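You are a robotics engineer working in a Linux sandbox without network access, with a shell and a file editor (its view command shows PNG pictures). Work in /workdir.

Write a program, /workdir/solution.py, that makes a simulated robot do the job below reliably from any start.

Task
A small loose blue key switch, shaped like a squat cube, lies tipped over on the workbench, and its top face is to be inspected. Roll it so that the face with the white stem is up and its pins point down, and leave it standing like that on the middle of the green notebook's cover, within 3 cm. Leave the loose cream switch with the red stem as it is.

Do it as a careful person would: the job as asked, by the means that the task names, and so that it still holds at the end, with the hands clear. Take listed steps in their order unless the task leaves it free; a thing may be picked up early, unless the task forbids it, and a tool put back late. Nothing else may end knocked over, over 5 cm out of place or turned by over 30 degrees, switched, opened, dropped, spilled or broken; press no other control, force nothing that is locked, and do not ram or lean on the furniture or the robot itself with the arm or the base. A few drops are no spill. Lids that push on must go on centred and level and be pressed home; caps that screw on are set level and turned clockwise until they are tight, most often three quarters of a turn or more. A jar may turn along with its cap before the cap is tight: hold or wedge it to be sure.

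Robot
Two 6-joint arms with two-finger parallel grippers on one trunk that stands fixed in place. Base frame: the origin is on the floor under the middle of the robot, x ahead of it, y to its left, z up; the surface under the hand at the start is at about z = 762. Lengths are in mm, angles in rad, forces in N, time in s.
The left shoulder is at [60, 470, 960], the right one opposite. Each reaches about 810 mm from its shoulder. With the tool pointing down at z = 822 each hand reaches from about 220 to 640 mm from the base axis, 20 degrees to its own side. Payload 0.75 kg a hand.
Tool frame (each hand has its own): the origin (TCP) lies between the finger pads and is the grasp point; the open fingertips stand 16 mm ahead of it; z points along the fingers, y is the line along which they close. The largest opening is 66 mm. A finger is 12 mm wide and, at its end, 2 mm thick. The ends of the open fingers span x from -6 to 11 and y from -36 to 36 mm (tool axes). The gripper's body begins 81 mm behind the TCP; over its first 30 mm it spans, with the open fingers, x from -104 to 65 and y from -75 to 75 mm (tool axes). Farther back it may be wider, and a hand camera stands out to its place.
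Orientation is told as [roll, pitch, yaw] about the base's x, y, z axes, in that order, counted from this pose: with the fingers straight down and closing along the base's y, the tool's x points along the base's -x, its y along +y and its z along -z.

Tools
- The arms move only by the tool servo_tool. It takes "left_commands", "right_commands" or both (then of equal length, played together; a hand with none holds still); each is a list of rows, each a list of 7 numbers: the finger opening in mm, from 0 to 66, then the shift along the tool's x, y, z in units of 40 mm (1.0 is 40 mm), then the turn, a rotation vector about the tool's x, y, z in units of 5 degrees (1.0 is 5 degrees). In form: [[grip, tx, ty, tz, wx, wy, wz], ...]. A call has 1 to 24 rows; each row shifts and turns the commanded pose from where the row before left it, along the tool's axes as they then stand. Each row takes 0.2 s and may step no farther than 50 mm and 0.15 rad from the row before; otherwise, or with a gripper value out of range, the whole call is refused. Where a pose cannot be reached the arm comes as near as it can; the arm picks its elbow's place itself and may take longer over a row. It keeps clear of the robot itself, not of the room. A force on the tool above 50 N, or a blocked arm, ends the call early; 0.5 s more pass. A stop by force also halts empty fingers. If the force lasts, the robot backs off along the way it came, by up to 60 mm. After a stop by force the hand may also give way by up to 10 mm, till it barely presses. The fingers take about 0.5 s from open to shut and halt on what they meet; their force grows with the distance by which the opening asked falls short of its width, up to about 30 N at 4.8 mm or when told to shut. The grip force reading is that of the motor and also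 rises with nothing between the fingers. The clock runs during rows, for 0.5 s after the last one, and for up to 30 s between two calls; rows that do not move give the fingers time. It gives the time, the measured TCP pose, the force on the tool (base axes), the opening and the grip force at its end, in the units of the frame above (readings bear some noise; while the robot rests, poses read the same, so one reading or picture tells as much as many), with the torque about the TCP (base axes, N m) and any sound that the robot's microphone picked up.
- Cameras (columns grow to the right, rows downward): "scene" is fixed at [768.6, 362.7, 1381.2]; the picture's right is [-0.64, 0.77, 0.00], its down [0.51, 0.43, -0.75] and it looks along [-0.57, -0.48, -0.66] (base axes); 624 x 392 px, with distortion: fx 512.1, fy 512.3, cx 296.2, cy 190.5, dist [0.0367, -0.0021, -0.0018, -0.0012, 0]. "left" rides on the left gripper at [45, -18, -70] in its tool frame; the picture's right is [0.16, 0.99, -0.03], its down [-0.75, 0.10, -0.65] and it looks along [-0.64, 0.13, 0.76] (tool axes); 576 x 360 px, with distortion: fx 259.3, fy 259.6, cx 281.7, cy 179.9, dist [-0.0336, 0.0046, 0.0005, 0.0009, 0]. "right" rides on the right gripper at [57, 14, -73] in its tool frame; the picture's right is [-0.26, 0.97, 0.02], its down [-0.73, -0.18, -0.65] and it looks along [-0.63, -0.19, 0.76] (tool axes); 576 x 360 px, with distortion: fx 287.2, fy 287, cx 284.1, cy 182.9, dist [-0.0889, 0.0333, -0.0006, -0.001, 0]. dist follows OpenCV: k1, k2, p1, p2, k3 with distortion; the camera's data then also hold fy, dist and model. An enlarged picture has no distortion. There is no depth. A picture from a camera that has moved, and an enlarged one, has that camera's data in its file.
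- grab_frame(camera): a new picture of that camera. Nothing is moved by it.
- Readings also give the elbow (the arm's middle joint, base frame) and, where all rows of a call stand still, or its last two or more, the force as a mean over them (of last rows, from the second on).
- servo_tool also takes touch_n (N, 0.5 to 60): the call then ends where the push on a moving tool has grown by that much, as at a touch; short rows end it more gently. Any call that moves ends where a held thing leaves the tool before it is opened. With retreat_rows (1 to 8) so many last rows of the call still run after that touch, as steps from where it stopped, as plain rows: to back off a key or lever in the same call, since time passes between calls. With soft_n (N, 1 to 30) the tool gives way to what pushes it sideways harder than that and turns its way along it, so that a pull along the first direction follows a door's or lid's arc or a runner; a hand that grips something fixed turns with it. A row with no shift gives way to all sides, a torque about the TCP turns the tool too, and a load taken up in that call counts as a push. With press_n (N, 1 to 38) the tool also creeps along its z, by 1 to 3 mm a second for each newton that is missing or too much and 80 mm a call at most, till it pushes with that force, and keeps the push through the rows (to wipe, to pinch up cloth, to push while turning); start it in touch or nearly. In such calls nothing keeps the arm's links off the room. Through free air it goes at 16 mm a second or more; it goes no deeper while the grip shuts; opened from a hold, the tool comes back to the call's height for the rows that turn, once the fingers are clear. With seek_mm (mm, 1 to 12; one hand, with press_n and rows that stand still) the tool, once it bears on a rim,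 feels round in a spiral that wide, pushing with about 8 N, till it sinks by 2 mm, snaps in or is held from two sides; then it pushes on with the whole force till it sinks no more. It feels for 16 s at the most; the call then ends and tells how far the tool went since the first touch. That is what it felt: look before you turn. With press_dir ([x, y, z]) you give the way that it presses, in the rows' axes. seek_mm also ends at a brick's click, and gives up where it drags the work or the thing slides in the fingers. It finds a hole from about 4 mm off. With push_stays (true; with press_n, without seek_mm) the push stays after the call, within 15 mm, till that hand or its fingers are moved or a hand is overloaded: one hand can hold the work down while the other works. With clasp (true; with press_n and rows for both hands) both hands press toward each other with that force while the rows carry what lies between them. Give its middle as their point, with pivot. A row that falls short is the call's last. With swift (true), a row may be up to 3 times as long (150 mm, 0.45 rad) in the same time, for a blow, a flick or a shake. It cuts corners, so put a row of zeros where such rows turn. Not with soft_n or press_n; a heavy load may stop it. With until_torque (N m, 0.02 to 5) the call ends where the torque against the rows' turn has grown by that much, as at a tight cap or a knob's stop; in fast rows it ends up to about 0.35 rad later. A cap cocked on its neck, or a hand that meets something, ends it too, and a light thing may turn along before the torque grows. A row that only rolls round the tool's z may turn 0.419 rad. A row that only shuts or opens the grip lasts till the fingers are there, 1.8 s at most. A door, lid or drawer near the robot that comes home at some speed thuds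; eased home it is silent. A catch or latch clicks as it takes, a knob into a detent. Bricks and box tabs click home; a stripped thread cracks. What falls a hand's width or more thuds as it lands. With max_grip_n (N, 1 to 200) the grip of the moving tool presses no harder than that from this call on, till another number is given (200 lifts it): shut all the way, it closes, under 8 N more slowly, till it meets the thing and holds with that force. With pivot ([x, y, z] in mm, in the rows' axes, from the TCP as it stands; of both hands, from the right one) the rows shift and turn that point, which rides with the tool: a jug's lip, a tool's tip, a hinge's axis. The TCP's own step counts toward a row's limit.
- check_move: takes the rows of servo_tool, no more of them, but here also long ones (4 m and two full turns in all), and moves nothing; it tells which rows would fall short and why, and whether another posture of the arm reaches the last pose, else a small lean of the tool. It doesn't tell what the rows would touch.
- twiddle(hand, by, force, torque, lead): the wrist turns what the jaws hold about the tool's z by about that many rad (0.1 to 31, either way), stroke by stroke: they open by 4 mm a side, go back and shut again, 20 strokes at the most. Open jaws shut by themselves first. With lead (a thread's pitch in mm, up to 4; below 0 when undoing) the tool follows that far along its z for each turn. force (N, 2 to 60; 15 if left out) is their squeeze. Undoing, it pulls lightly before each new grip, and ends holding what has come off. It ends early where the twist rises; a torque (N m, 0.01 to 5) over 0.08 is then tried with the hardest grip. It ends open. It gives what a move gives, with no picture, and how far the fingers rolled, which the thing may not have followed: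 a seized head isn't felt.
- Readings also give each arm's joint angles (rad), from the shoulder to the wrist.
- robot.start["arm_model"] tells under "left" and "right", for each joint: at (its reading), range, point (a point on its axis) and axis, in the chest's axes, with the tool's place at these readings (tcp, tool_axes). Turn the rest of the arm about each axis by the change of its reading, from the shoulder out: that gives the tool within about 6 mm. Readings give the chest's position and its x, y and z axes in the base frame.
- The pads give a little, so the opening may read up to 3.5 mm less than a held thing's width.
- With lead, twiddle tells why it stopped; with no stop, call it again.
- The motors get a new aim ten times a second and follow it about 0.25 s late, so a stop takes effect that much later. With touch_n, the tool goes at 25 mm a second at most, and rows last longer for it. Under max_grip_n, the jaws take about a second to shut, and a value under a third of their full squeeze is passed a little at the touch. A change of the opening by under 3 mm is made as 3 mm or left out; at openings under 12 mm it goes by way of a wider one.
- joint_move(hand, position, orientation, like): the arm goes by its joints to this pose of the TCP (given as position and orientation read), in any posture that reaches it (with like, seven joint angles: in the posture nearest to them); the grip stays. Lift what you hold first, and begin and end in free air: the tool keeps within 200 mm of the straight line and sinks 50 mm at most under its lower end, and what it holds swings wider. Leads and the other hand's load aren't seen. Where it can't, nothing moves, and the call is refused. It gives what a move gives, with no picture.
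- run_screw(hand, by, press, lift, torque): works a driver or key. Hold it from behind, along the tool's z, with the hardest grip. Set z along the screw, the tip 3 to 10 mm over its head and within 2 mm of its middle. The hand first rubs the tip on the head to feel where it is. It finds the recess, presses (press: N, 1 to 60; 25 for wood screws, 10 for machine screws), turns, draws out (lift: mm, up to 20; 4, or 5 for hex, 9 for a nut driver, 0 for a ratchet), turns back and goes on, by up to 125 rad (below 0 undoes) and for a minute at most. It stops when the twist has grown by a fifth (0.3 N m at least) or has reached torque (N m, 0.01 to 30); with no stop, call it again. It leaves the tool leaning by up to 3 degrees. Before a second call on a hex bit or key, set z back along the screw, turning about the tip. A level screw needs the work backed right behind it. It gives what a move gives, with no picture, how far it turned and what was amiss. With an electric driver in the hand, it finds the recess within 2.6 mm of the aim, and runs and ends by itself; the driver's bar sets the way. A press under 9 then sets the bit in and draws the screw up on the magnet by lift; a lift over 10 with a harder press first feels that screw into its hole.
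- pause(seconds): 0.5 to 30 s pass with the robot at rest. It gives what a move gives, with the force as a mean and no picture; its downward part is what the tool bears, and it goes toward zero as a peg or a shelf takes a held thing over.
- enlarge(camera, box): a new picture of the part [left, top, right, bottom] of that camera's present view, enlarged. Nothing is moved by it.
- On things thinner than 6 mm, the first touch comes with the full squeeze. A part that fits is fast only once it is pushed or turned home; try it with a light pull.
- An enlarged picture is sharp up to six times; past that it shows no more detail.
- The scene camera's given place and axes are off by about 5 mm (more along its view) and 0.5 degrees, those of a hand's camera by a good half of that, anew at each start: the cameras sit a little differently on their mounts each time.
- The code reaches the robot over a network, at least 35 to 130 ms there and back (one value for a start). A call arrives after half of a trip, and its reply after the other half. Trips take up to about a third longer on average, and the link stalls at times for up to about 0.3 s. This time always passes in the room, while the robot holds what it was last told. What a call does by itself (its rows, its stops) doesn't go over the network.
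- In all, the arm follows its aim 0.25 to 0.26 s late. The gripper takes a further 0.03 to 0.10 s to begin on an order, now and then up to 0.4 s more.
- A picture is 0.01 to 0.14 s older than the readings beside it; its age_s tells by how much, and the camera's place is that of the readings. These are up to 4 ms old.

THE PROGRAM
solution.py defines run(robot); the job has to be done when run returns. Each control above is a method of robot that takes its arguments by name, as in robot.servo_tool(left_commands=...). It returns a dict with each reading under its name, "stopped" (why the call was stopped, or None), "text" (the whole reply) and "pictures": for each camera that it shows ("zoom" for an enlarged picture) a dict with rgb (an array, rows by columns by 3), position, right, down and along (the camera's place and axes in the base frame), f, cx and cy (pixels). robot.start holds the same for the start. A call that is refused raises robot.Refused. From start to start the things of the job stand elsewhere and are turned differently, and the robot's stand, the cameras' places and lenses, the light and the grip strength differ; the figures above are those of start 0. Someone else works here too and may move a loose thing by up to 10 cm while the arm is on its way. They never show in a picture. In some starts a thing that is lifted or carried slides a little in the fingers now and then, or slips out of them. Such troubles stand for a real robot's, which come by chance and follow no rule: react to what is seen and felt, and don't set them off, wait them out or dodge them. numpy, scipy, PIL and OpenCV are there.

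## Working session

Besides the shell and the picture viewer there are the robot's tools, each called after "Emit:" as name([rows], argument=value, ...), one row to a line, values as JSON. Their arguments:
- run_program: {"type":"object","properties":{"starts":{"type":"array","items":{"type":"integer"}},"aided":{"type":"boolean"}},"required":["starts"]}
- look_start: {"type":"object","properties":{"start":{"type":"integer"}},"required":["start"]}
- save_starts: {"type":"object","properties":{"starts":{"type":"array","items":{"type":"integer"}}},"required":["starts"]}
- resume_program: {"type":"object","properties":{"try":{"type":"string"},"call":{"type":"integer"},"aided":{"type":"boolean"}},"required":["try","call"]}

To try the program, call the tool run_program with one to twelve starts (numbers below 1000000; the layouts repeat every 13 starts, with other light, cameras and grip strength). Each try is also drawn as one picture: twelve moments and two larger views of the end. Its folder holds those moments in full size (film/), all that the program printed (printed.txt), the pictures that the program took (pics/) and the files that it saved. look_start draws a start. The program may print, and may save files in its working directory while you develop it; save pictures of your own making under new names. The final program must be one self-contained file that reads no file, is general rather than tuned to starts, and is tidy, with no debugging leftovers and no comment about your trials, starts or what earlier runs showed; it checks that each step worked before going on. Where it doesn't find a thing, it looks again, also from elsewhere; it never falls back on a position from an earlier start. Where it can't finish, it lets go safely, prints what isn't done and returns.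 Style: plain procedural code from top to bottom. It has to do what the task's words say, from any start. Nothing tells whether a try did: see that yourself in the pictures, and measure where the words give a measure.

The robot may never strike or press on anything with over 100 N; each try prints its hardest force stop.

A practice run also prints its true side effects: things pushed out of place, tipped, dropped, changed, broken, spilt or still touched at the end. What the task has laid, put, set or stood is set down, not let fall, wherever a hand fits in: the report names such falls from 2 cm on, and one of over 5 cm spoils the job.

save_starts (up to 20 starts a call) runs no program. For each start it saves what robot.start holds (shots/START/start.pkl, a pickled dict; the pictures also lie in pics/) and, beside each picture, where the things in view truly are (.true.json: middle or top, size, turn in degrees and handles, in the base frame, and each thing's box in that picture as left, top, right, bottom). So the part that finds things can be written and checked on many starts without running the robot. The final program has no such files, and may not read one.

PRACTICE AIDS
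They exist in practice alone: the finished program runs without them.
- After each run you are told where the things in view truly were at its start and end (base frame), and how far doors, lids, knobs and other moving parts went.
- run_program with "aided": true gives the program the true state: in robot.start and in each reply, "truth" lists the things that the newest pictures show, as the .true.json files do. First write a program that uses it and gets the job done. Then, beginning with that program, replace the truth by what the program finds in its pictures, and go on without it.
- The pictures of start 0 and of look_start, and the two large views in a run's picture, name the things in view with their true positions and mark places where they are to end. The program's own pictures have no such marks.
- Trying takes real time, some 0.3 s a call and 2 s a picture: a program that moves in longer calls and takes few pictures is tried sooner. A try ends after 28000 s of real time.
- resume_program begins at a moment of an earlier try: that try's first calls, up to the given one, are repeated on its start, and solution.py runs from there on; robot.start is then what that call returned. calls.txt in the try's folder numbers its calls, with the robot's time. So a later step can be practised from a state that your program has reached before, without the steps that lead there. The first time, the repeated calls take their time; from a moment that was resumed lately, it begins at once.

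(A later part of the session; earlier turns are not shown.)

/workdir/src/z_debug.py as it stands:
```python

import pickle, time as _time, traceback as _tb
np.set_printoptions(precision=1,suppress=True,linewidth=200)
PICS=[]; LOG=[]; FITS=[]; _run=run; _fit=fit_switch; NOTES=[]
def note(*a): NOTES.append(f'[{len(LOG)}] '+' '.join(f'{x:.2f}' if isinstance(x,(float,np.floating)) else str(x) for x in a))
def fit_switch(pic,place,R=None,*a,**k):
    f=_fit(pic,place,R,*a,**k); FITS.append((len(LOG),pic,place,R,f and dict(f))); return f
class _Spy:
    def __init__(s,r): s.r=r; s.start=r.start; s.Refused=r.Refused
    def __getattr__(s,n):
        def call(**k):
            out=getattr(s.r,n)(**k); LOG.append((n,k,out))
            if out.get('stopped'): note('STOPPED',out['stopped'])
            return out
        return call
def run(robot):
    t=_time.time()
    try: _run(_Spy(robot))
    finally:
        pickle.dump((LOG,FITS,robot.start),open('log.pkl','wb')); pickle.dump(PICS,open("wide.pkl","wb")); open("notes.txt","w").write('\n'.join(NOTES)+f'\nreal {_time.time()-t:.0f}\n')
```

```bash
cd /workdir && ls && wc -l src/* && cat build.sh && cat src/a_geometry.py src/b_switch.py
```

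```text
an1.py
an2.py
arm.py
build.sh
dbg.py
exp.py
find.py
fing.py
fitdims.py
kin.py
lib.py
mont.py
pics
runs
shots
show.py
solution.py
src
start0
t1.py
t2.py
t3.py
t4.py
t5.py
tmp
truth.py
vis.py
  107 src/a_geometry.py
  222 src/b_switch.py
  102 src/c_bench.py
  182 src/d_arm.py
   68 src/e_look.py
   89 src/f_plan.py
  334 src/g_job.py
   33 src/x_exp.py
   20 src/z_debug.py
 1157 total
cd /workdir; cat src/[a-g]_*.py src/z_debug.py > solution.py; cp solution.py lib.py; python3 -m pyflakes solution.py 2>/dev/null | head
"""Stands the loose blue key switch, stem up, on the middle of the green notebook's cover.

Lengths are in mm. A pose is a position p and a rotation matrix R in the base frame.
"""
from itertools import product

import cv2
import numpy as np
from scipy.spatial.transform import Rotation

UP = np.array([0.0, 0.0, 1.0])
HANDS = ("left", "right")


# ---------------------------------------------------------------- geometry and pictures

def unit(v):
    return v / np.linalg.norm(v, axis=-1, keepdims=True)


def rot(v):
    return cv2.Rodrigues(np.asarray(v, float))[0]


def rotvec(R):
    return Rotation.from_matrix(R).as_rotvec()


def angle(a, b):
    """The angle between two directions, in degrees."""
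    return float(np.degrees(np.arccos(np.clip(unit(a) @ unit(b), -1, 1))))


def apart(a, b):
    """The level distance between two points."""
    return float(np.linalg.norm((a - b)[:2]))


def swing(a, b):
    """The smallest rotation that takes direction a to direction b."""
    axis = np.cross(a, b)
    return rot(axis / (np.linalg.norm(axis) + 1e-12) * np.radians(angle(a, b)))


def frame_about(z):
    """A rotation whose third column is z."""
    x = unit(np.cross(np.eye(3)[np.argmin(np.abs(z))], z))
    return np.column_stack([x, np.cross(z, x), z])


def lattice(values, dimensions):
    return np.stack(np.meshgrid(*[values] * dimensions), -1)


def axes(pic):
    return np.column_stack([pic["right"], pic["down"], pic["along"]])


def placed(pic, position, R):
    """The same picture with its camera at another pose."""
    return dict(pic, position=position, right=R[:, 0], down=R[:, 1], along=R[:, 2])


def lens(pic):
    matrix = np.array([[pic["f"], 0, pic["cx"]], [0, pic.get("fy", pic["f"]), pic["cy"]], [0, 0, 1.0]])
    return matrix, np.asarray(pic.get("dist", np.zeros(5)), float)


def project(pic, points):
    local = (np.reshape(points, (-1, 3)) - pic["position"]) @ axes(pic)
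    pixels = cv2.projectPoints(local, np.zeros(3), np.zeros(3), *lens(pic))[0]
    return pixels.reshape(np.shape(points)[:-1] + (2,))


def in_view(pic, points):
    pixels = project(pic, points)
    inside = (pixels > 1).all(-1) & (pixels < np.array(pic["rgb"].shape[1::-1]) - 2).all(-1)
    return inside & (unit(points - pic["position"]) @ pic["along"] > 0.55)


def rays(pic, pixels):
    flat = cv2.undistortPoints(np.reshape(pixels, (-1, 1, 2)).astype(float), *lens(pic))[:, 0]
    ways = unit(np.column_stack([flat, np.ones(len(flat))]) @ axes(pic).T)
    return ways.reshape(np.shape(pixels)[:-1] + (3,))


def on_level(pic, pixels, z):
    """Where the rays through these pixels come down to height z."""
    ways = rays(pic, pixels)
    return pic["position"] + ways * (z - pic["position"][2]) / np.minimum(ways[..., 2:], -0.05)


def sample(image, pixels):
    grid = np.asarray(pixels, np.float32)
    return cv2.remap(np.asarray(image, np.float32), grid[..., 0], grid[..., 1], cv2.INTER_LINEAR,
                     borderMode=cv2.BORDER_REPLICATE)


def balanced(pic, blur=0.8):
    """The picture with its colour cast taken out; pale grey things come out near 1."""
    rgb = cv2.GaussianBlur(pic["rgb"].astype(np.float32), (0, 0), blur)
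    low, high = rgb.min(2), rgb.max(2)
    pale = (low > 0.68 * high) & (low > 0.55 * np.percentile(low, 99.7))
    if (pale & (high < 250)).sum() > 200:
        pale &= high < 250
    return rgb / (np.median(rgb[pale], 0) if pale.any() else np.float32(160))


# ---------------------------------------------------------------- the switch's shape and its pose in a picture

BLUE, GREY, WHITE = 1, 2, 3

# Blocks in the switch's own axes: z along the stem, the pins on the +y side, the origin at mid height.
# Each has a low corner, a high corner, a taper, a colour and a number of probes on its edges along x, y and z.
PARTS = [
    ((-6.72, -6.72, -2.23), (6.72, 6.72, 2.67), -0.15, BLUE, (13, 13, 4)),  # base
    ((-7.5, -7.5, 2.67), (7.5, 7.5, 3.2), 0, BLUE, (15, 15, 0)),  # flange
    ((-6.77, -6.77, 3.2), (6.77, 6.77, 5.17), 0.54, GREY, (13, 13, 0)),  # lid
    ((-5.0, -2.15, 5.17), (5.0, 2.15, 8.14), 0, WHITE, (10, 4, 3)),  # stem
    ((-1.5, 2.15, 5.17), (1.5, 3.33, 8.05), 0, WHITE, (4, 2, 3)),  # nose of the stem
    ((-7.05, 1.7, -2.2), (7.05, 4.93, 2.67), 0, GREY, (0, 3, 4)),  # clips
    ((-7.05, -4.93, -2.2), (7.05, -1.7, 2.67), 0, GREY, (0, 3, 4)),
    ((-1.4, -1.4, -4.85), (1.4, 1.4, -2.23), 0, BLUE, (0, 0, 0)),  # post and pegs
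    ((4.7, -0.8, -4.75), (6.3, 0.8, -2.23), 0, BLUE, (0, 0, 0)),
    ((-6.3, -0.8, -4.75), (-4.7, 0.8, -2.23), 0, BLUE, (0, 0, 0)),
    ((-0.5, 5.85, -5.4), (0.5, 6.15, -2.23), 0, WHITE, (1, 0, 2)),  # pins
    ((4.55, 3.85, -5.4), (5.55, 4.15, -2.23), 0, WHITE, (1, 0, 2)),
]

# Which way is up, in the switch's axes, when it stands on post and pins and when it lies tipped over.
STANDING = unit(np.array([0.018, 0.047, 1.0]))
TIPPED = unit(np.array([[0.0, 0.454, 0.891], [0.446, 0.0, 0.895], [0.184, 0.25, 0.951]]))
# It is set down with the post a shade lower than the pins: landing on the pins would rock it over the post.
LANDING = unit(STANDING + [0.026, 0.04, 0.0])


def build_shape():
    """Corners, face planes and edge probes of the switch's blocks."""
    corners, normals, offsets, probes = [], [], [], []
    for number, (low, high, taper, _, counts) in enumerate(PARTS):
        ends = np.moveaxis(np.indices((2, 2, 2)), 0, -1)
        corner = np.where(ends, high, low) + taper * ends[..., 2:] * (1 - 2 * ends) * [1, 1, 0]
        slope = taper / (high[2] - low[2])
        normal = np.array([[-1, 0, slope], [0, -1, slope], [0, 0, -1], [1, 0, slope], [0, 1, slope], [0, 0, 1]])
        corners.append(corner.reshape(8, 3))
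        normals.append(normal)
        offsets.append(np.append(normal[:3] @ corner[0, 0, 0], normal[3:] @ corner[1, 1, 1]))
        for axis, count in enumerate(counts):
            for a, b in np.moveaxis(corner, axis, 2).reshape(4, 2, 3):
                probes += [(a + (b - a) * (i + 1) / (count + 1), unit(b - a), number) for i in range(count)]
    at, way, part = (np.array(column) for column in zip(*probes))
    return {"corners": np.vstack(corners), "normals": np.swapaxes(normals, 0, 1), "offsets": np.transpose(offsets),
            "colours": np.array([block[3] for block in PARTS]), "probe_at": at, "probe_way": way, "probe_part": part}


SHAPE = build_shape()


def foot_depth(R):
    """How far the switch reaches below its middle."""
    return -(SHAPE["corners"] @ R[2]).min()


def cast(eye, ways):
    """What rays in the switch's axes meet first: colour (0 for nothing), face number and distance."""
    slope = (SHAPE["normals"] @ ways.T + 1e-9).astype(np.float32)
    reach = (SHAPE["offsets"] - SHAPE["normals"] @ eye).astype(np.float32)[..., None] / slope
    enter = np.where(slope < 0, reach, -np.inf)
    near = enter.max(0)
    near[near > np.where(slope < 0, np.inf, reach).min(0)] = np.inf
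    part, n = near.argmin(0), np.arange(len(ways))
    hit = np.isfinite(near[part, n])
    return SHAPE["colours"][part] * hit, np.where(hit, 6 * part + enter[:, part, n].argmax(0), -1), near[part, n]


BEARINGS = np.radians(np.arange(0, 360, 5))
RINGS = np.linspace(0.08, 1.0, 14)[:, None, None] * np.stack([np.cos(BEARINGS), np.sin(BEARINGS)], -1)


def signature(mask):
    """Middle, radius and ring spectra of a blob, for matching it at any size and turn."""
    centre, radius = cv2.minEnclosingCircle(cv2.findNonZero((mask > 0.5).astype(np.uint8)))
    rings = sample(cv2.GaussianBlur(mask, (0, 0), radius / 14), centre + radius * RINGS)
    rings = (rings - rings.mean()) * np.sqrt(RINGS[:, :1, 0])
    return np.array(centre), radius, np.fft.rfft(rings / (np.linalg.norm(rings) + 1e-9))


def build_views(count=400):
    """Signatures of the switch's blue parts as seen from all round."""
    views, plane = [], lattice(np.arange(-40, 41) / 3, 2).reshape(-1, 2)
    for i in range(count):
        z, bearing = 1 - (2 * i + 1) / count, i * np.pi * (3 - np.sqrt(5))
        view = frame_about(np.append(np.sqrt(1 - z * z) * np.array([np.cos(bearing), np.sin(bearing)]), z))
        colour = cast(-200 * view[:, 2], unit(plane @ view[:, :2].T + 200 * view[:, 2]))[0]
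        centre, radius, rings = signature((colour == BLUE).reshape(81, 81).astype(np.float32))
        views.append((view, (centre - 40) / 3, radius / 3, rings))
    return views


VIEWS = build_views()


def colour_maps(pic):
    """Blueness, brightness and darkness of a picture; None if nothing in it is blue."""
    rgb = balanced(pic)
    excess = rgb[..., 2] - rgb[..., :2].max(2)
    mask = (excess > 0.16 * rgb[..., 2]) & (excess > 0.06)
    if mask.sum() < 30:
        return None
    level = np.percentile(excess[mask], 75)
    mask &= excess > 0.3 * level
    return {"blue": np.clip(excess / level, 0, 1.2), "mask": mask.astype(np.float32),
            "light": np.log(rgb.mean(2) + 0.1), "dark": ((rgb.max(2) < 0.33) & ~mask).astype(np.float32)}


def lone_blobs(pic, maps, place):
    """Masks of the blue blobs of a switch's size that lie wholly in the picture, the nearest to place first."""
    scale = pic["f"] / ((place - pic["position"]) @ pic["along"])
    gap = int(7 * scale) | 1
    count, labels = cv2.connectedComponents(cv2.dilate(cv2.medianBlur(maps["mask"].astype(np.uint8), 3),
                                                       np.ones((gap, gap))))
    blobs = []
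    for label in range(1, count):
        mask = maps["mask"] * (labels == label)
        pixels = cv2.findNonZero(mask.astype(np.uint8))
        centre, radius = cv2.minEnclosingCircle(pixels)
        if 4.5 < radius / scale < 15 and mask[1:-1, 1:-1].sum() == len(pixels):
            blobs.append((np.linalg.norm(centre - project(pic, place)), np.array(centre), mask))
    return [blob[1:] for blob in sorted(blobs, key=lambda blob: blob[0])]


def first_guesses(pic, middle, mask, distance, count=12):
    """Poses at which the switch's blue parts would look like this blob."""
    sight = frame_about(rays(pic, middle))
    plane = lattice(np.arange(-120, 121) / 6, 2) @ sight[:, :2].T
    flat = sample(mask, project(pic, pic["position"] + distance * sight[:, 2] + plane))
    if (flat > 0.5).sum() < 30:
        return []
    centre, radius, rings = signature(flat)
    centre, radius = (centre - 120) / 6, radius / 6
    match = np.fft.irfft((np.conj([view[3] for view in VIEWS]) * rings).sum(1))
    guesses = []
    for index in np.argsort(-match, axis=None)[:800]:
        view, offset, size, _ = VIEWS[index // len(BEARINGS)]
        turned = sight @ rot(UP * BEARINGS[index % len(BEARINGS)])
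        R = turned @ view.T
        if all(R[:, 2] @ other[:, 2] < 0.95 or abs(R[:, 0] @ other[:, 0]) < 0.9 for _, other in guesses):
            p = pic["position"] + sight @ np.append(centre, distance) * size / radius - turned[:, :2] @ offset
            guesses.append((p, R))
            if len(guesses) == count:
                break
    return guesses


def edge_matches(pic, maps, p, R, span):
    """For each visible probe: its place, the way across its edge, the gap to the edge in the picture, a weight."""
    eye = (pic["position"] - p) @ R
    sight = SHAPE["probe_at"] - eye
    side = unit(np.cross(sight, SHAPE["probe_way"]))
    colour_a, face_a, depth_a = cast(eye, unit(sight + 0.12 * side))
    colour_b, face_b, depth_b = cast(eye, unit(sight - 0.12 * side))
    sign = (colour_a == BLUE) * 1.0 - (colour_b == BLUE)
    seen = (face_a != face_b) & (np.maximum(depth_a, depth_b) > np.linalg.norm(sight, axis=1) - 0.5)
    seen &= (face_a // 6 == SHAPE["probe_part"]) | (face_b // 6 == SHAPE["probe_part"])
    seen &= (sign != 0) | (colour_a == WHITE) | (colour_b == WHITE)
    points, across, sign = SHAPE["probe_at"][seen] @ R.T + p, side[seen] @ R.T, sign[seen, None]
    steps = np.arange(-span - 0.2, span + 0.25, 0.1)
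    pixels = project(pic, points)
    lines = pixels[:, None] + steps[:, None] * (project(pic, points + across) - pixels)[:, None]
    blue, light = sample(maps["blue"], lines), sample(maps["light"], lines)
    plain = np.maximum(blue, sample(maps["dark"], lines)) < 0.35
    rise = np.where(sign != 0, (blue[:, 4:] - blue[:, :-4]) * sign,
                    4 * np.abs(light[:, 4:] - light[:, :-4]) * plain[:, 4:] * plain[:, :-4])
    steps = steps[2:-2]
    best = (rise * np.exp(-0.5 * (steps / span) ** 2)).argmax(1)
    strength = rise[np.arange(len(rise)), best]
    peak = np.clip(rise - 0.6 * strength[:, None], 1e-9, None) * (np.abs(steps - steps[best, None]) < 0.35)
    return points, across, peak @ steps / peak.sum(1), np.clip(2.5 * strength - 0.25, 0, 1)


def refine(pic, maps, p, R, spans):
    """Draws the switch's edges onto those in the picture, searching ever more narrowly."""
    for span in spans:
        points, across, gaps, trust = edge_matches(pic, maps, p, R, span)
        effect = np.hstack([across, np.cross(points - p, across)])
        sight = p - pic["position"]
        damping = np.diag([0.01, 0.01, 0.01, 3, 3, 3])
        damping[:3, :3] -= np.outer(unit(sight), unit(sight)) * (0.01 - 64 / (sight @ sight))
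        step = np.zeros(6)
        for _ in range(3):
            weight = trust / (1 + ((gaps - effect @ step) / (0.25 * span)) ** 2)
            step = np.linalg.solve((effect.T * weight) @ effect + span * damping, effect.T @ (weight * gaps))
        p, R = p + step[:3], rot(step[3:]) @ R
    return p, R


def fit_score(pic, maps, p, R):
    """How well the switch at this pose explains the picture's blue areas and edges, from 0 to 1."""
    _, _, gaps, trust = edge_matches(pic, maps, p, R, 0.4)
    grid = p + lattice(np.linspace(-14, 14, 64), 2) @ frame_about(unit(p - pic["position"]))[:, :2].T
    colour = cast((pic["position"] - p) @ R, unit(grid.reshape(-1, 3) - pic["position"]) @ R)[0].reshape(64, 64)
    pixels = project(pic, grid)
    mask, model = sample(maps["mask"], pixels), (colour == BLUE) * (1 - 0.7 * sample(maps["dark"], pixels))
    overlap = 2 * (model * mask).sum() / (model.sum() + mask.sum() + 1e-9)
    return 0.5 * overlap + 0.5 * np.mean(trust * np.exp(-0.5 * (gaps / 0.2) ** 2))


def best_fit(pic, maps, guesses, spans):
    poses = [refine(pic, maps, p, R, spans) for p, R in guesses]
    return max(({"p": p, "R": R, "score": fit_score(pic, maps, p, R)} for p, R in poses), key=lambda fit: fit["score"])


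def fit_switch(pic, place, R=None):
    """The pose and score of what looks most like the switch near place (R: its likely turn), or None."""
    maps = colour_maps(pic)
    if maps is None:
        return None
    distance = np.linalg.norm(place - pic["position"])
    guesses = [] if R is None else [(place, R)]
    for middle, mask in lone_blobs(pic, maps, place)[:2]:
        guesses += first_guesses(pic, middle, mask, distance)
    if not guesses:
        return None
    fit = best_fit(pic, maps, guesses, (1.5, 1.2, 1.0, 0.7, 0.5, 0.4))
    quarter_turns = [(fit["p"], fit["R"] @ rot(UP * k * np.pi / 2)) for k in range(4)]
    if R is not None:
        quarter_turns = [max(quarter_turns, key=lambda pose: np.trace(pose[1] @ R.T))]
    return best_fit(pic, maps, quarter_turns, (0.9, 0.6, 0.4, 0.4, 0.3, 0.3))
```

```bash
cd /workdir && cat src/c_bench.py src/d_arm.py
```

```text
# ---------------------------------------------------------------- the bench in a wide picture

BENCH_Z = 762.0  # a first guess; the hand cameras measure it
COVER_HEIGHT = 13.0
COVER_HALF = np.array([74.0, 105.0])  # A5


def blue_spots(pic, z):
    """Merits and places of small blue things that lie by themselves at about height z, the likeliest first."""
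    rgb = balanced(pic, 1.2)
    tint = (rgb[..., 2] - rgb[..., :2].max(2)) / (rgb[..., 2] + 0.5) * (pic["rgb"].min(2) < 235)
    around = cv2.medianBlur((1000 * tint).clip(0, 255).astype(np.uint8), 31) / 1000
    tint = (tint - around - 0.015).clip(0).astype(np.float32)
    smooth, light = cv2.GaussianBlur(tint, (0, 0), 2.5), rgb.max(2)
    spots = []
    for pixel in np.argwhere((smooth == cv2.dilate(smooth, np.ones((11, 11)))) & (smooth > 0.003))[:, ::-1]:
        place = on_level(pic, pixel, z)
        if 170 < place[0] < 740 and abs(place[1]) < 650:
            scale = pic["f"] / ((place - pic["position"]) @ pic["along"])
            disc, ring = pixel + 9 * scale * RINGS, pixel + 29 * scale * RINGS[10:]
            blue, neighbour = sample(tint, disc).mean(), sample(smooth, ring).max()
            open_ground = min(1, (sample(light, ring) > 0.35).mean() / 0.9)
            merit = min(blue, 0.02) * (open_ground * blue / (blue + 4 * neighbour + 1e-9)) ** 2
            if merit > 0.0002:
                spots.append((merit, place))
    return sorted(spots, key=lambda spot: -spot[0])


def from_above(pic, z):
    """A 2 mm grid of places at height z and their colours in the picture; black where it does not show them."""
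    xs, ys = np.meshgrid(np.arange(100, 860, 2.0), np.arange(-800, 800, 2.0))
    grid = np.stack([xs, ys, np.full(xs.shape, z)], -1)
    return grid, sample(balanced(pic), project(pic, grid)) * in_view(pic, grid)[..., None]


def is_green(rgb):
    return rgb[..., 1] > 1.14 * np.maximum(rgb[..., 0], rgb[..., 2]) + 0.02


def fit_cover(pic, z):
    """The pose of the notebook's cover, which may be partly hidden, and the share of it that shows; or None."""
    grid, rgb = from_above(pic, z)
    green = is_green(rgb)
    if green.sum() < 1000:
        return None
    votes = np.where(green, 1.0, -1.0 * (rgb.min(2) > 0.55)).astype(np.float32)
    turns, offsets, shares = np.radians(np.arange(0, 180, 3)), lattice(np.arange(-132, 133, 2.0), 2), []
    for turn in turns:
        shape = (np.abs(offsets @ rot(UP * turn)[:2, :2]) < COVER_HALF).all(2).astype(np.float32)
        shares.append(cv2.filter2D(votes, -1, shape / shape.sum(), borderType=cv2.BORDER_CONSTANT))
    shares = np.array(shares)
    _, rows, columns = np.nonzero(shares > shares.max() - 0.004)
    places = grid[rows, columns]
    return {"p": places.mean(0), "R": rot(UP * turns[shares.max((1, 2)).argmax()]), "share": shares.max(),
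            "doubt": np.ptp(places, axis=0).max() / 2}


def trace_cover(pic, cover):
    """The cover's full pose from its edges in a near view; None where too few of them show."""
    rgb, p, R = balanced(pic, 0.6), cover["p"], cover["R"]
    normals = np.repeat([[1, 0, 0], [-1, 0, 0], [0, 1, 0], [0, -1, 0]], 60, axis=0)
    rim = (normals + np.cross(UP, normals) * np.tile(np.linspace(-0.9, 0.9, 60), 4)[:, None]) * [*COVER_HALF, 0]
    for span, width in ((30, 4), (20, 4), (12, 6), (6, 12), (4, 16), (3, 16), (2.5, 16), (2.5, 16)):
        points, outward, steps = p + rim @ R.T, normals @ R.T, np.linspace(-span, span, 41)
        lines = points[:, None] + steps[:, None] * outward[:, None]
        colours = sample(rgb, project(pic, lines)) * in_view(pic, lines)[..., None]
        green, pale = is_green(colours), colours.min(2)
        rise = (pale[:, width:] - pale[:, :-width]) * (green[:, :-width] & ~green[:, width:])
        at_edge = np.abs(np.arange(0.5, 40) - rise.argmax(1)[:, None] - width / 2) < width / 2 + 1
        slope = np.diff(pale).clip(0) ** 2 * at_edge + 1e-12
        sight = points - pic["position"]
        across = unit(np.cross(sight, np.cross(outward, R[:, 2])))
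        gaps = slope @ (steps[1:] + steps[:-1]) / (2 * slope.sum(1)) * (outward * across).sum(1)
        effect, step = np.hstack([across, np.cross(points - p, across)]), np.zeros(6)
        damping = span * np.diag([0.01, 0.01, 0.03, 100, 100, 100])
        for _ in range(4):
            trust = (rise.max(1) > 0.15) / (1 + ((gaps - effect @ step) / (0.2 * span)) ** 2)
            weighted = effect.T * trust * 130 ** 2 / (sight ** 2).sum(1)
            step = np.linalg.solve(weighted @ effect + damping, weighted @ gaps)
        p, R = p + step[:3], rot(step[3:]) @ R
    spread = np.sqrt(np.diag(np.linalg.inv(weighted @ effect + damping / 100)))
    note('trace', p - cover['p'], np.degrees(rotvec(swing(R[:, 2], UP)))[:2], 'sd', spread * [1, 1, 1, 57, 57, 57], trust.sum())
    sound = (spread < [6, 6, 0.9, 0.03, 0.03, 0.05]).all() and trust.sum() > 40
    return {"p": p, "R": R} if sound and angle(R[:, 2], UP) < 11 and abs(p[2] - cover["p"][2]) < 16 else None


def cover_margin(cover, places):
    """How far places lie inside the cover's outline; below 0 outside."""
    return (COVER_HALF - np.abs((places - cover["p"]) @ cover["R"])[..., :2]).min(-1)


def free_places(pic, z, cover):
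    """Places with room for the fingers, on the bare bench at height z or on the cover."""
    grid, rgb = from_above(pic, z)
    low = rgb.min(2)
    bare = (low > 0.55) & (low > 0.8 * cv2.blur(low, (15, 15)))
    room = 2 * cv2.distanceTransform(bare.astype(np.uint8), cv2.DIST_L2, 3)
    grid, room = grid[::10, ::10], room[::10, ::10]
    margin = cover_margin(cover, grid)
    return np.vstack([grid[(room > 40) & (margin < -45)], grid[margin > 40] + COVER_HEIGHT * UP])


# ---------------------------------------------------------------- the arms

JOINTS = [0, 1, 3, 4, 5, 6]  # the third of the seven readings is a dummy
FINGERS_DOWN = np.diag([-1.0, 1.0, -1.0])
TIP = np.array([2.4, 0.0, 15.6])  # midway between the fingers' ends, in the tool's frame
FINGER_HALF_WIDTH = 4.9


def take_reading(arm, reply):
    name = arm["name"]
    arm["p"] = np.array(reply[name + "_position"], float)
    arm["R"] = Rotation.from_euler("xyz", reply[name + "_orientation"]).as_matrix() @ FINGERS_DOWN
    arm["q"] = np.array(reply[name + "_joint angles"])[JOINTS]
    arm["width"], arm["support"] = reply[name + "_grip_width"], reply[name + "_wrist_force"][2]


def new_arm(start, name):
    """An arm's model and state. "skew" turns the tool's axes as read into the true ones; "aim" is the command."""
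    model, chest = start["arm_model"][name], np.array(start["chest position"])
    arm = {"name": name, "zero": np.array(model["at"])[JOINTS], "range": np.array(model["range"])[JOINTS],
           "points": np.array(model["point"])[JOINTS] + chest, "axes": unit(np.array(model["axis"])[JOINTS]),
           "skew": np.eye(3), "trim": np.zeros((2, 6)), "lead": np.zeros(6), "outline_score": 0.0}
    take_reading(arm, start)
    arm["grip"], arm["home"] = float(np.clip(arm["width"], 0, 66)), (arm["p"], arm["R"])
    arm["lead"][1] = slack(arm, arm["q"])[:, 1] @ [0.3, 0.7]
    arm["aim"] = forward(arm, arm["zero"] + arm["lead"])[:2]
    return arm


def forward(arm, q):
    """Tool position, tool axes, Jacobian and joint places at the joint angles q."""
    R, shift, places, spins = np.eye(3), np.zeros(3), [], []
    for axis, point, turn in zip(arm["axes"], arm["points"], q - arm["zero"]):
        places.append(R @ point + shift)
        spins.append(R @ axis)
        R = R @ rot(axis * turn)
        shift = places[-1] - R @ point
    p = R @ arm["home"][0] + shift
    return p, R @ arm["home"][1], np.hstack([np.cross(spins, p - places), spins]).T, np.array(places)


def inverse(arm, p, R, q):
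    """The joint angles near q that give a tool pose, or None."""
    for _ in range(20):
        at, turned, jacobian, _ = forward(arm, q)
        error = np.append(p - at, rotvec(R @ turned.T))
        if np.linalg.norm(error * [1, 1, 1, 200, 200, 200]) < 0.02:
            return q
        step = np.linalg.lstsq(jacobian, error, rcond=None)[0]
        q = q + step * min(1, 0.4 / np.abs(step).max())
    return None


def joint_angles(arm):
    """The joint angles at which the model gives the tool's pose as read."""
    q = inverse(arm, arm["p"], arm["R"], arm["q"])
    return arm["q"] if q is None else q


def tip_pose(arm):
    """Where the fingertips are, and the tool's true axes."""
    R = arm["skew"] @ arm["R"]
    return arm["p"] + R @ TIP, R


def posture(arm, tip, R, spare=0.0):
    """Joint angles that put the fingertips at a pose, or None; spare (0 to 1) leaves room for corrections."""
    p, R = tip - R @ TIP, arm["skew"].T @ R
    shoulder, (home_p, home_R) = arm["points"][1], arm["home"]
    way, was = p + R @ ((arm["points"][4] - home_p) @ home_R) - shoulder, arm["points"][4] - shoulder
    if not 170 < np.linalg.norm(way) < 602 - 22 * spare:
        return None
    slew = np.arctan2(way[1], way[0]) - np.arctan2(was[1], was[0])
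    spin = rotvec(swing(R[:, 2], -UP) @ R @ home_R.T)[2] - slew
    roll = (arm["zero"][5] + spin * arm["axes"][5, 2] + np.pi) % (2 * np.pi) - np.pi
    q = inverse(arm, p, R, np.array([arm["zero"][0] + slew * arm["axes"][0, 2], 0.6, 1.4, 0, 1.1, roll]))
    if q is None or abs(q[3]) > 1.5 - 0.3 * spare or q[4] < 0.15 + 0.2 * spare:
        return None
    q[5] = (q[5] + np.pi) % (2 * np.pi) - np.pi
    margin = 0.06 + 0.2 * spare
    return q if (q > arm["range"][:, 0] + margin).all() and (q < arm["range"][:, 1] - margin).all() else None


def slack(arm, q):
    """How far each joint's command must lead it to turn it backward (first row) and forward (second row)."""
    places = forward(arm, q)[3]
    reach = apart(places[4], places[1])
    return arm["trim"] + np.array([[-3, -4 - 0.085 * reach, -7, -2, -4, -2], [3, 9 - 0.029 * reach, 7, 2, 4, 2]]) / 1000


def play(robot, arm, poses, **options):
    """Commands these tool poses in turn. False if the arm was stopped or fell short."""
    rows, (at, turned) = [], arm["aim"]
    for p, R in poses:
        shift, turn = p - at, rotvec(turned.T @ R)
        count = 1 + int(max(np.linalg.norm(shift) / 45, np.linalg.norm(turn) / 0.14))
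        for _ in range(count):
            row = np.hstack([arm["grip"], shift @ turned / count / 40, np.degrees(turn) / count / 5]).tolist()
            at, turned = at + shift / count, turned @ rot(turn / count)
            rows.append((row, (at, turned)))
    for first in range(0, len(rows), 24):
        batch, aims = zip(*rows[first:first + 24])
        try:
            reply = robot.servo_tool(**{arm["name"] + "_commands": list(batch)}, **options)
        except robot.Refused:
            return False
        take_reading(arm, reply)
        arm["aim"] = aims[-1]
        if reply["stopped"] or "short" in reply["text"]:
            arm["aim"], arm["lead"] = (arm["p"], arm["R"]), np.zeros(6)
            return False
    return True


def move(robot, arm, tip, R, pace=25.0, learn=0.5):
    """Takes the fingertips straight to a pose, pace mm a row, leading each joint by its slack. True if it ran."""
    goal = posture(arm, tip, R)
    if goal is None:
        return False
    begin, origin, target = joint_angles(arm), arm["p"], forward(arm, goal)[0]
    turn = max(np.abs(goal - begin).max(), np.abs(goal - begin)[[0, 3, 5]].sum())
    steps = 1 + int(max(np.linalg.norm(target - origin) / pace, turn / 0.12))
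    path = []
    for share in np.linspace(0, 1, steps + 1):
        blend = begin + share * (goal - begin)
        q = inverse(arm, origin + share * (target - origin), forward(arm, blend)[1], blend)
        path.append(blend if q is None else q)
    changes, poses, lead = np.diff(path, axis=0), [], arm["lead"]
    for q, change in zip(path, [*changes, changes[-1]]):
        ways = np.array([-change, change]) > 0.0012 / steps
        lead = np.where(ways.any(0), (slack(arm, q) * ways).sum(0), lead)
        poses.append(forward(arm, q + lead)[:2])
    if not play(robot, arm, poses + poses[-1:]):
        return False
    shortfall = goal - joint_angles(arm)
    arm["lead"] = lead + shortfall
    arm["trim"] += learn * np.clip(shortfall, -0.012, 0.012) * ways
    return True


def settle(robot, arm):
    """Puts the command in the middle of each joint's slack, so that the hand neither creeps nor presses."""
    q = joint_angles(arm)
    arm["lead"] = slack(arm, q).mean(0)
    play(robot, arm, [forward(arm, q + arm["lead"])[:2]])


def set_grip(robot, arm, opening, **options):
    arm["grip"] = opening
    play(robot, arm, [arm["aim"]], **options)


def finger_outline(opening):
    """Points on the fingers' outlines as the hand's camera sees them (from the tips' middle), and their ways."""
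    w = FINGER_HALF_WIDTH
    corners = np.array([[-w - 5.7, 0, -30], [-w, 0, 0], [w, 0, 0], [w, 1.8, 0], [w + 5, 12.5, -25]])
    points, ways = [], []
    for side in (1, -1):
        line = (corners + [0, opening / 2, 0]) * [1, side, 1]
        for a, b, count in zip(line, line[1:], (8, 8, 2, 8)):
            points += [a + (b - a) * (i + 0.5) / count for i in range(count)]
            ways += [side * unit(b - a)] * count
    return np.array(points), np.array(ways)


def calibrate_mount(arm, pic):
    """Finds where the hand's camera sits against the fingertips, from their outline in a picture."""
    pic = placed(pic, (pic["position"] - arm["p"]) @ arm["R"] - TIP, arm["R"].T @ axes(pic))
    light = cv2.GaussianBlur(pic["rgb"].max(2).astype(np.float32), (0, 0), 0.7)
    points, ways = finger_outline(arm["width"])
    outward = unit(project(pic, points + 0.1 * ways) - project(pic, points))[:, ::-1] * [1, -1]
    offset = np.zeros(3)
    for reach, step, width in ((11, 1.0, 2.5), (3, 0.4, 1.5), (3, 0.15, 1.5)):
        tries = offset + step * lattice(np.arange(-reach, reach + 1), 3).reshape(-1, 1, 3)
        pixels = project(pic, points + tries)
        contrast = sample(light, pixels + width * outward) - sample(light, pixels - width * outward)
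        scores = (contrast / (sample(light, pixels + 4 * outward) + sample(light, pixels - 4 * outward) + 30)).mean(1)
        offset = tries[scores.argmax(), 0]
    if "mount" not in arm or scores.max() > arm["outline_score"]:
        arm["mount"], arm["outline_score"] = (pic["position"] - offset, axes(pic)), scores.max()
```

```bash
cd /workdir && cat src/e_look.py src/f_plan.py
```

```text
# ---------------------------------------------------------------- looking

GOOD_FIT = 0.58
CLOSE_SPAN = 48


def corrected(world, camera, pic):
    """A picture with its camera where it is known to be now."""
    if camera == "scene":
        return dict(pic, position=pic["position"] + world["scene_shift"])
    (tip, R), (offset, turned) = tip_pose(world[camera]), world[camera]["mount"]
    return placed(pic, tip + R @ offset, R @ turned)


def wide_picture(robot, world, camera):
    return corrected(world, camera, robot.grab_frame(camera=camera)["pictures"][camera])


def enlarged(robot, world, camera, box):
    return corrected(world, camera, robot.enlarge(camera=camera, box=[int(v) for v in box])["pictures"]["zoom"])


def close_picture(robot, world, camera, place, span):
    """An enlarged picture about span mm high round a place; None if that is out of view."""
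    view = corrected(world, camera, robot.start["pictures"][camera])
    if not in_view(view, place):
        return None
    size = np.array(view["rgb"].shape[1::-1])
    half = np.clip(0.5 * span * view["f"] / ((place - view["position"]) @ view["along"]), size[1] / 13, size[1] / 2)
    middle = np.clip(project(view, place), half, size - half)
    return enlarged(robot, world, camera, [*(middle - half), *(middle + half)])


def look(robot, world, camera, place, R=None, span=CLOSE_SPAN):
    """The switch as a camera sees it near a place, or None."""
    pic = close_picture(robot, world, camera, place, span)
    fit = pic and fit_switch(pic, place, R)
    if fit and camera != "scene" and span > CLOSE_SPAN and fit["score"] > 0.35:
        sight = unit(fit["p"] - pic["position"]) * np.linalg.norm(place - pic["position"])
        return look(robot, world, camera, pic["position"] + sight, R)
    if not fit or fit["score"] < (GOOD_FIT if R is None else GOOD_FIT - 0.06):
        return None
    if not 0.7 < np.linalg.norm(fit["p"] - pic["position"]) / np.linalg.norm(place - pic["position"]) < 1.35:
        return None
    return dict(fit, eye=pic["position"], camera=camera)


def seen_edge_on(switch):
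    """True where the camera sees so little of the switch's top that its tilt is uncertain."""
    return 66 < angle(switch["eye"] - switch["p"], switch["R"][:, 2]) < 100


def look_at_rest(robot, world, arm, place, R=None, span=CLOSE_SPAN):
    """The resting switch from close by. Its known resting tilts show how the hand truly leans."""
    switch = look(robot, world, arm["name"], place, R, span)
    if not switch:
        return None
    poses = product((switch["R"], switch["R"] @ rot(UP * np.pi)), (STANDING, *TIPPED))
    _, turned, rest = min(((angle(turned @ rest, UP) + 6 * (turned is not switch["R"]), turned, rest)
                           for turned, rest in poses), key=lambda option: option[0])
    if angle(arm["skew"].T @ turned @ rest, UP) > 11:
        return switch
    level = swing(turned @ rest, UP)
    fix = np.eye(3) if seen_edge_on(switch) else level
    arm["skew"] = fix @ arm["skew"]
    return dict(switch, p=arm["p"] + fix @ (switch["p"] - arm["p"]), R=level @ turned)


# ---------------------------------------------------------------- planning

# The outermost points of the hand and its camera, from the fingertips in the tool's axes.
HAND_BODY = np.array([[x, y * side, z] for side in (1, -1) for x, y, z in
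                      [(-106, 24, -108), (-116, 24, -133), (-24, 62, -96), (20, 62, -96), (64, 30, -82)]])
DECK_EDGE = np.array([130.0, 0.0, -107.0])  # of the robot's own deck, from a shoulder, with a margin
MAX_LEAN = 30


def clear_posture(arm, tip, R, spare):
    """Joint angles for a pose at the bench in which the hand's body stays clear of bench and deck, or None."""
    body = tip + np.vstack([HAND_BODY, HAND_BODY - 30 * UP]) @ R.T
    in_deck = (body < arm["points"][1] + DECK_EDGE)[:, [0, 2]].all(1)
    return None if in_deck.any() or body[:, 2].min() < tip[2] + 30 else posture(arm, tip, R, spare)


def grasp_point(switch, R):
    """Where the fingertips go: a little past the switch's flange, and above what it rests on."""
    tip = switch["p"] + 2.9 * switch["R"][:, 2] + 4.4 * R[:, 2]
    lowest = tip[2] - np.abs(R[2, :2]) @ [FINGER_HALF_WIDTH, 9]
    return tip + UP * max(0, switch["p"][2] - foot_depth(switch["R"]) + 1 - lowest)


def upward(held):
    """What to turn upward, in the tool's axes, to right a switch held like this as far as the hand can lean."""
    up = held @ LANDING
    return rot(unit(np.cross(up, -UP) + 1e-9) * np.radians(max(0, angle(up, -UP) - MAX_LEAN))) @ up


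def grasps(switch):
    """Ways to take the switch by two opposite sides: a cost, the tool's axes and the switch's axes in the hand."""
    found = []
    for column, sign in ((0, 1), (0, -1), (1, 1), (1, -1)):
        closing = sign * switch["R"][:, column]
        if abs(closing[2]) > max(0.3, np.abs(switch["R"][2, :2]).min()):
            continue
        across = unit(np.cross(closing, -UP))
        for pitch in range(-MAX_LEAN, MAX_LEAN + 1, 6):
            square = rot(closing * np.radians(pitch)) @ np.column_stack([across, closing, np.cross(across, closing)])
            held = square.T @ switch["R"]
            later = angle(held @ LANDING, -UP)
            for lean in (0, 6, -6, 12, -12, 18, -18):
                R = rot(across * np.radians(lean)) @ square
                cost = (pitch ** 2 + later ** 2) / 30 + 4 * max(0, later - MAX_LEAN) + lean ** 2 / 3 + 10 * column
                found.append((cost, R, held))
    return found


def placing(arm, spot, held, spare):
    """Tool axes for setting a switch held like this on a spot, with the arm at ease; or None."""
    options, now = [], tip_pose(arm)[1]
    upright = swing(now @ upward(held), UP) @ now
    for yaw in np.radians(np.arange(0, 360, 15)):
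        R = rot(UP * yaw) @ upright
        q = clear_posture(arm, spot + 3 * UP, R, spare)
        if q is not None:
            options.append((0.5 * (yaw > 0) + 0.5 * q[5] ** 2 + abs(q[3]) + 3 * max(0, 1.2 - q[2]), R))
    return min(options, key=lambda option: option[0])[1] if options else None


def destinations(world, arm, switch):
    """Costs and spots to take the switch to: the cover's middle, then stopovers for a new grip or the other hand."""
    goal = world["cover"]["p"]
    finisher = min((world[name]["points"][1] for name in HANDS), key=lambda shoulder: apart(shoulder, goal))
    spots = [(world["stopover_cost"] + 0.05 * apart(spot, goal) + max(0, apart(spot, finisher) - 520) ** 2 / 400
              + max(0, apart(spot, arm["points"][1]) - 550) ** 2 / 400, spot)
             for spot in world["free"] + goal if apart(spot, switch["p"]) > 30]
    spots.sort(key=lambda spot: spot[0])
    nearly = goal + 9 * unit((arm["points"][1] - goal) * [1, 1, 0])
    return [(0, goal), (35, nearly)] + spots[:4] + spots[4:64:6]


def plan(world, switch, arms):
    """Which of these arms is to take the switch, and with which tool axes; (None, None) if none can."""
    options = []
    for arm in arms:
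        spots = destinations(world, arm, switch)
        for cost, R, held in grasps(switch):
            q = clear_posture(arm, grasp_point(switch, R), R, 0.4)
            if q is not None:
                cost += 4 * abs(q[5] - arm["q"][5]) + 100 * max(0, 1.0 - q[2])
                options += [(cost + extra, arm, R, held, spot) for extra, spot in spots]
    for cost, arm, R, held, spot in sorted(options, key=lambda option: option[0])[:2000]:
        if placing(arm, spot, held, 1.0) is not None:
            note('plan', arm['name'], 'cost', cost, 'pitch/lean', np.degrees(np.arcsin(R[2, :2])), 'to', spot - world['cover']['p'])
            return arm, R
    return None, None
```

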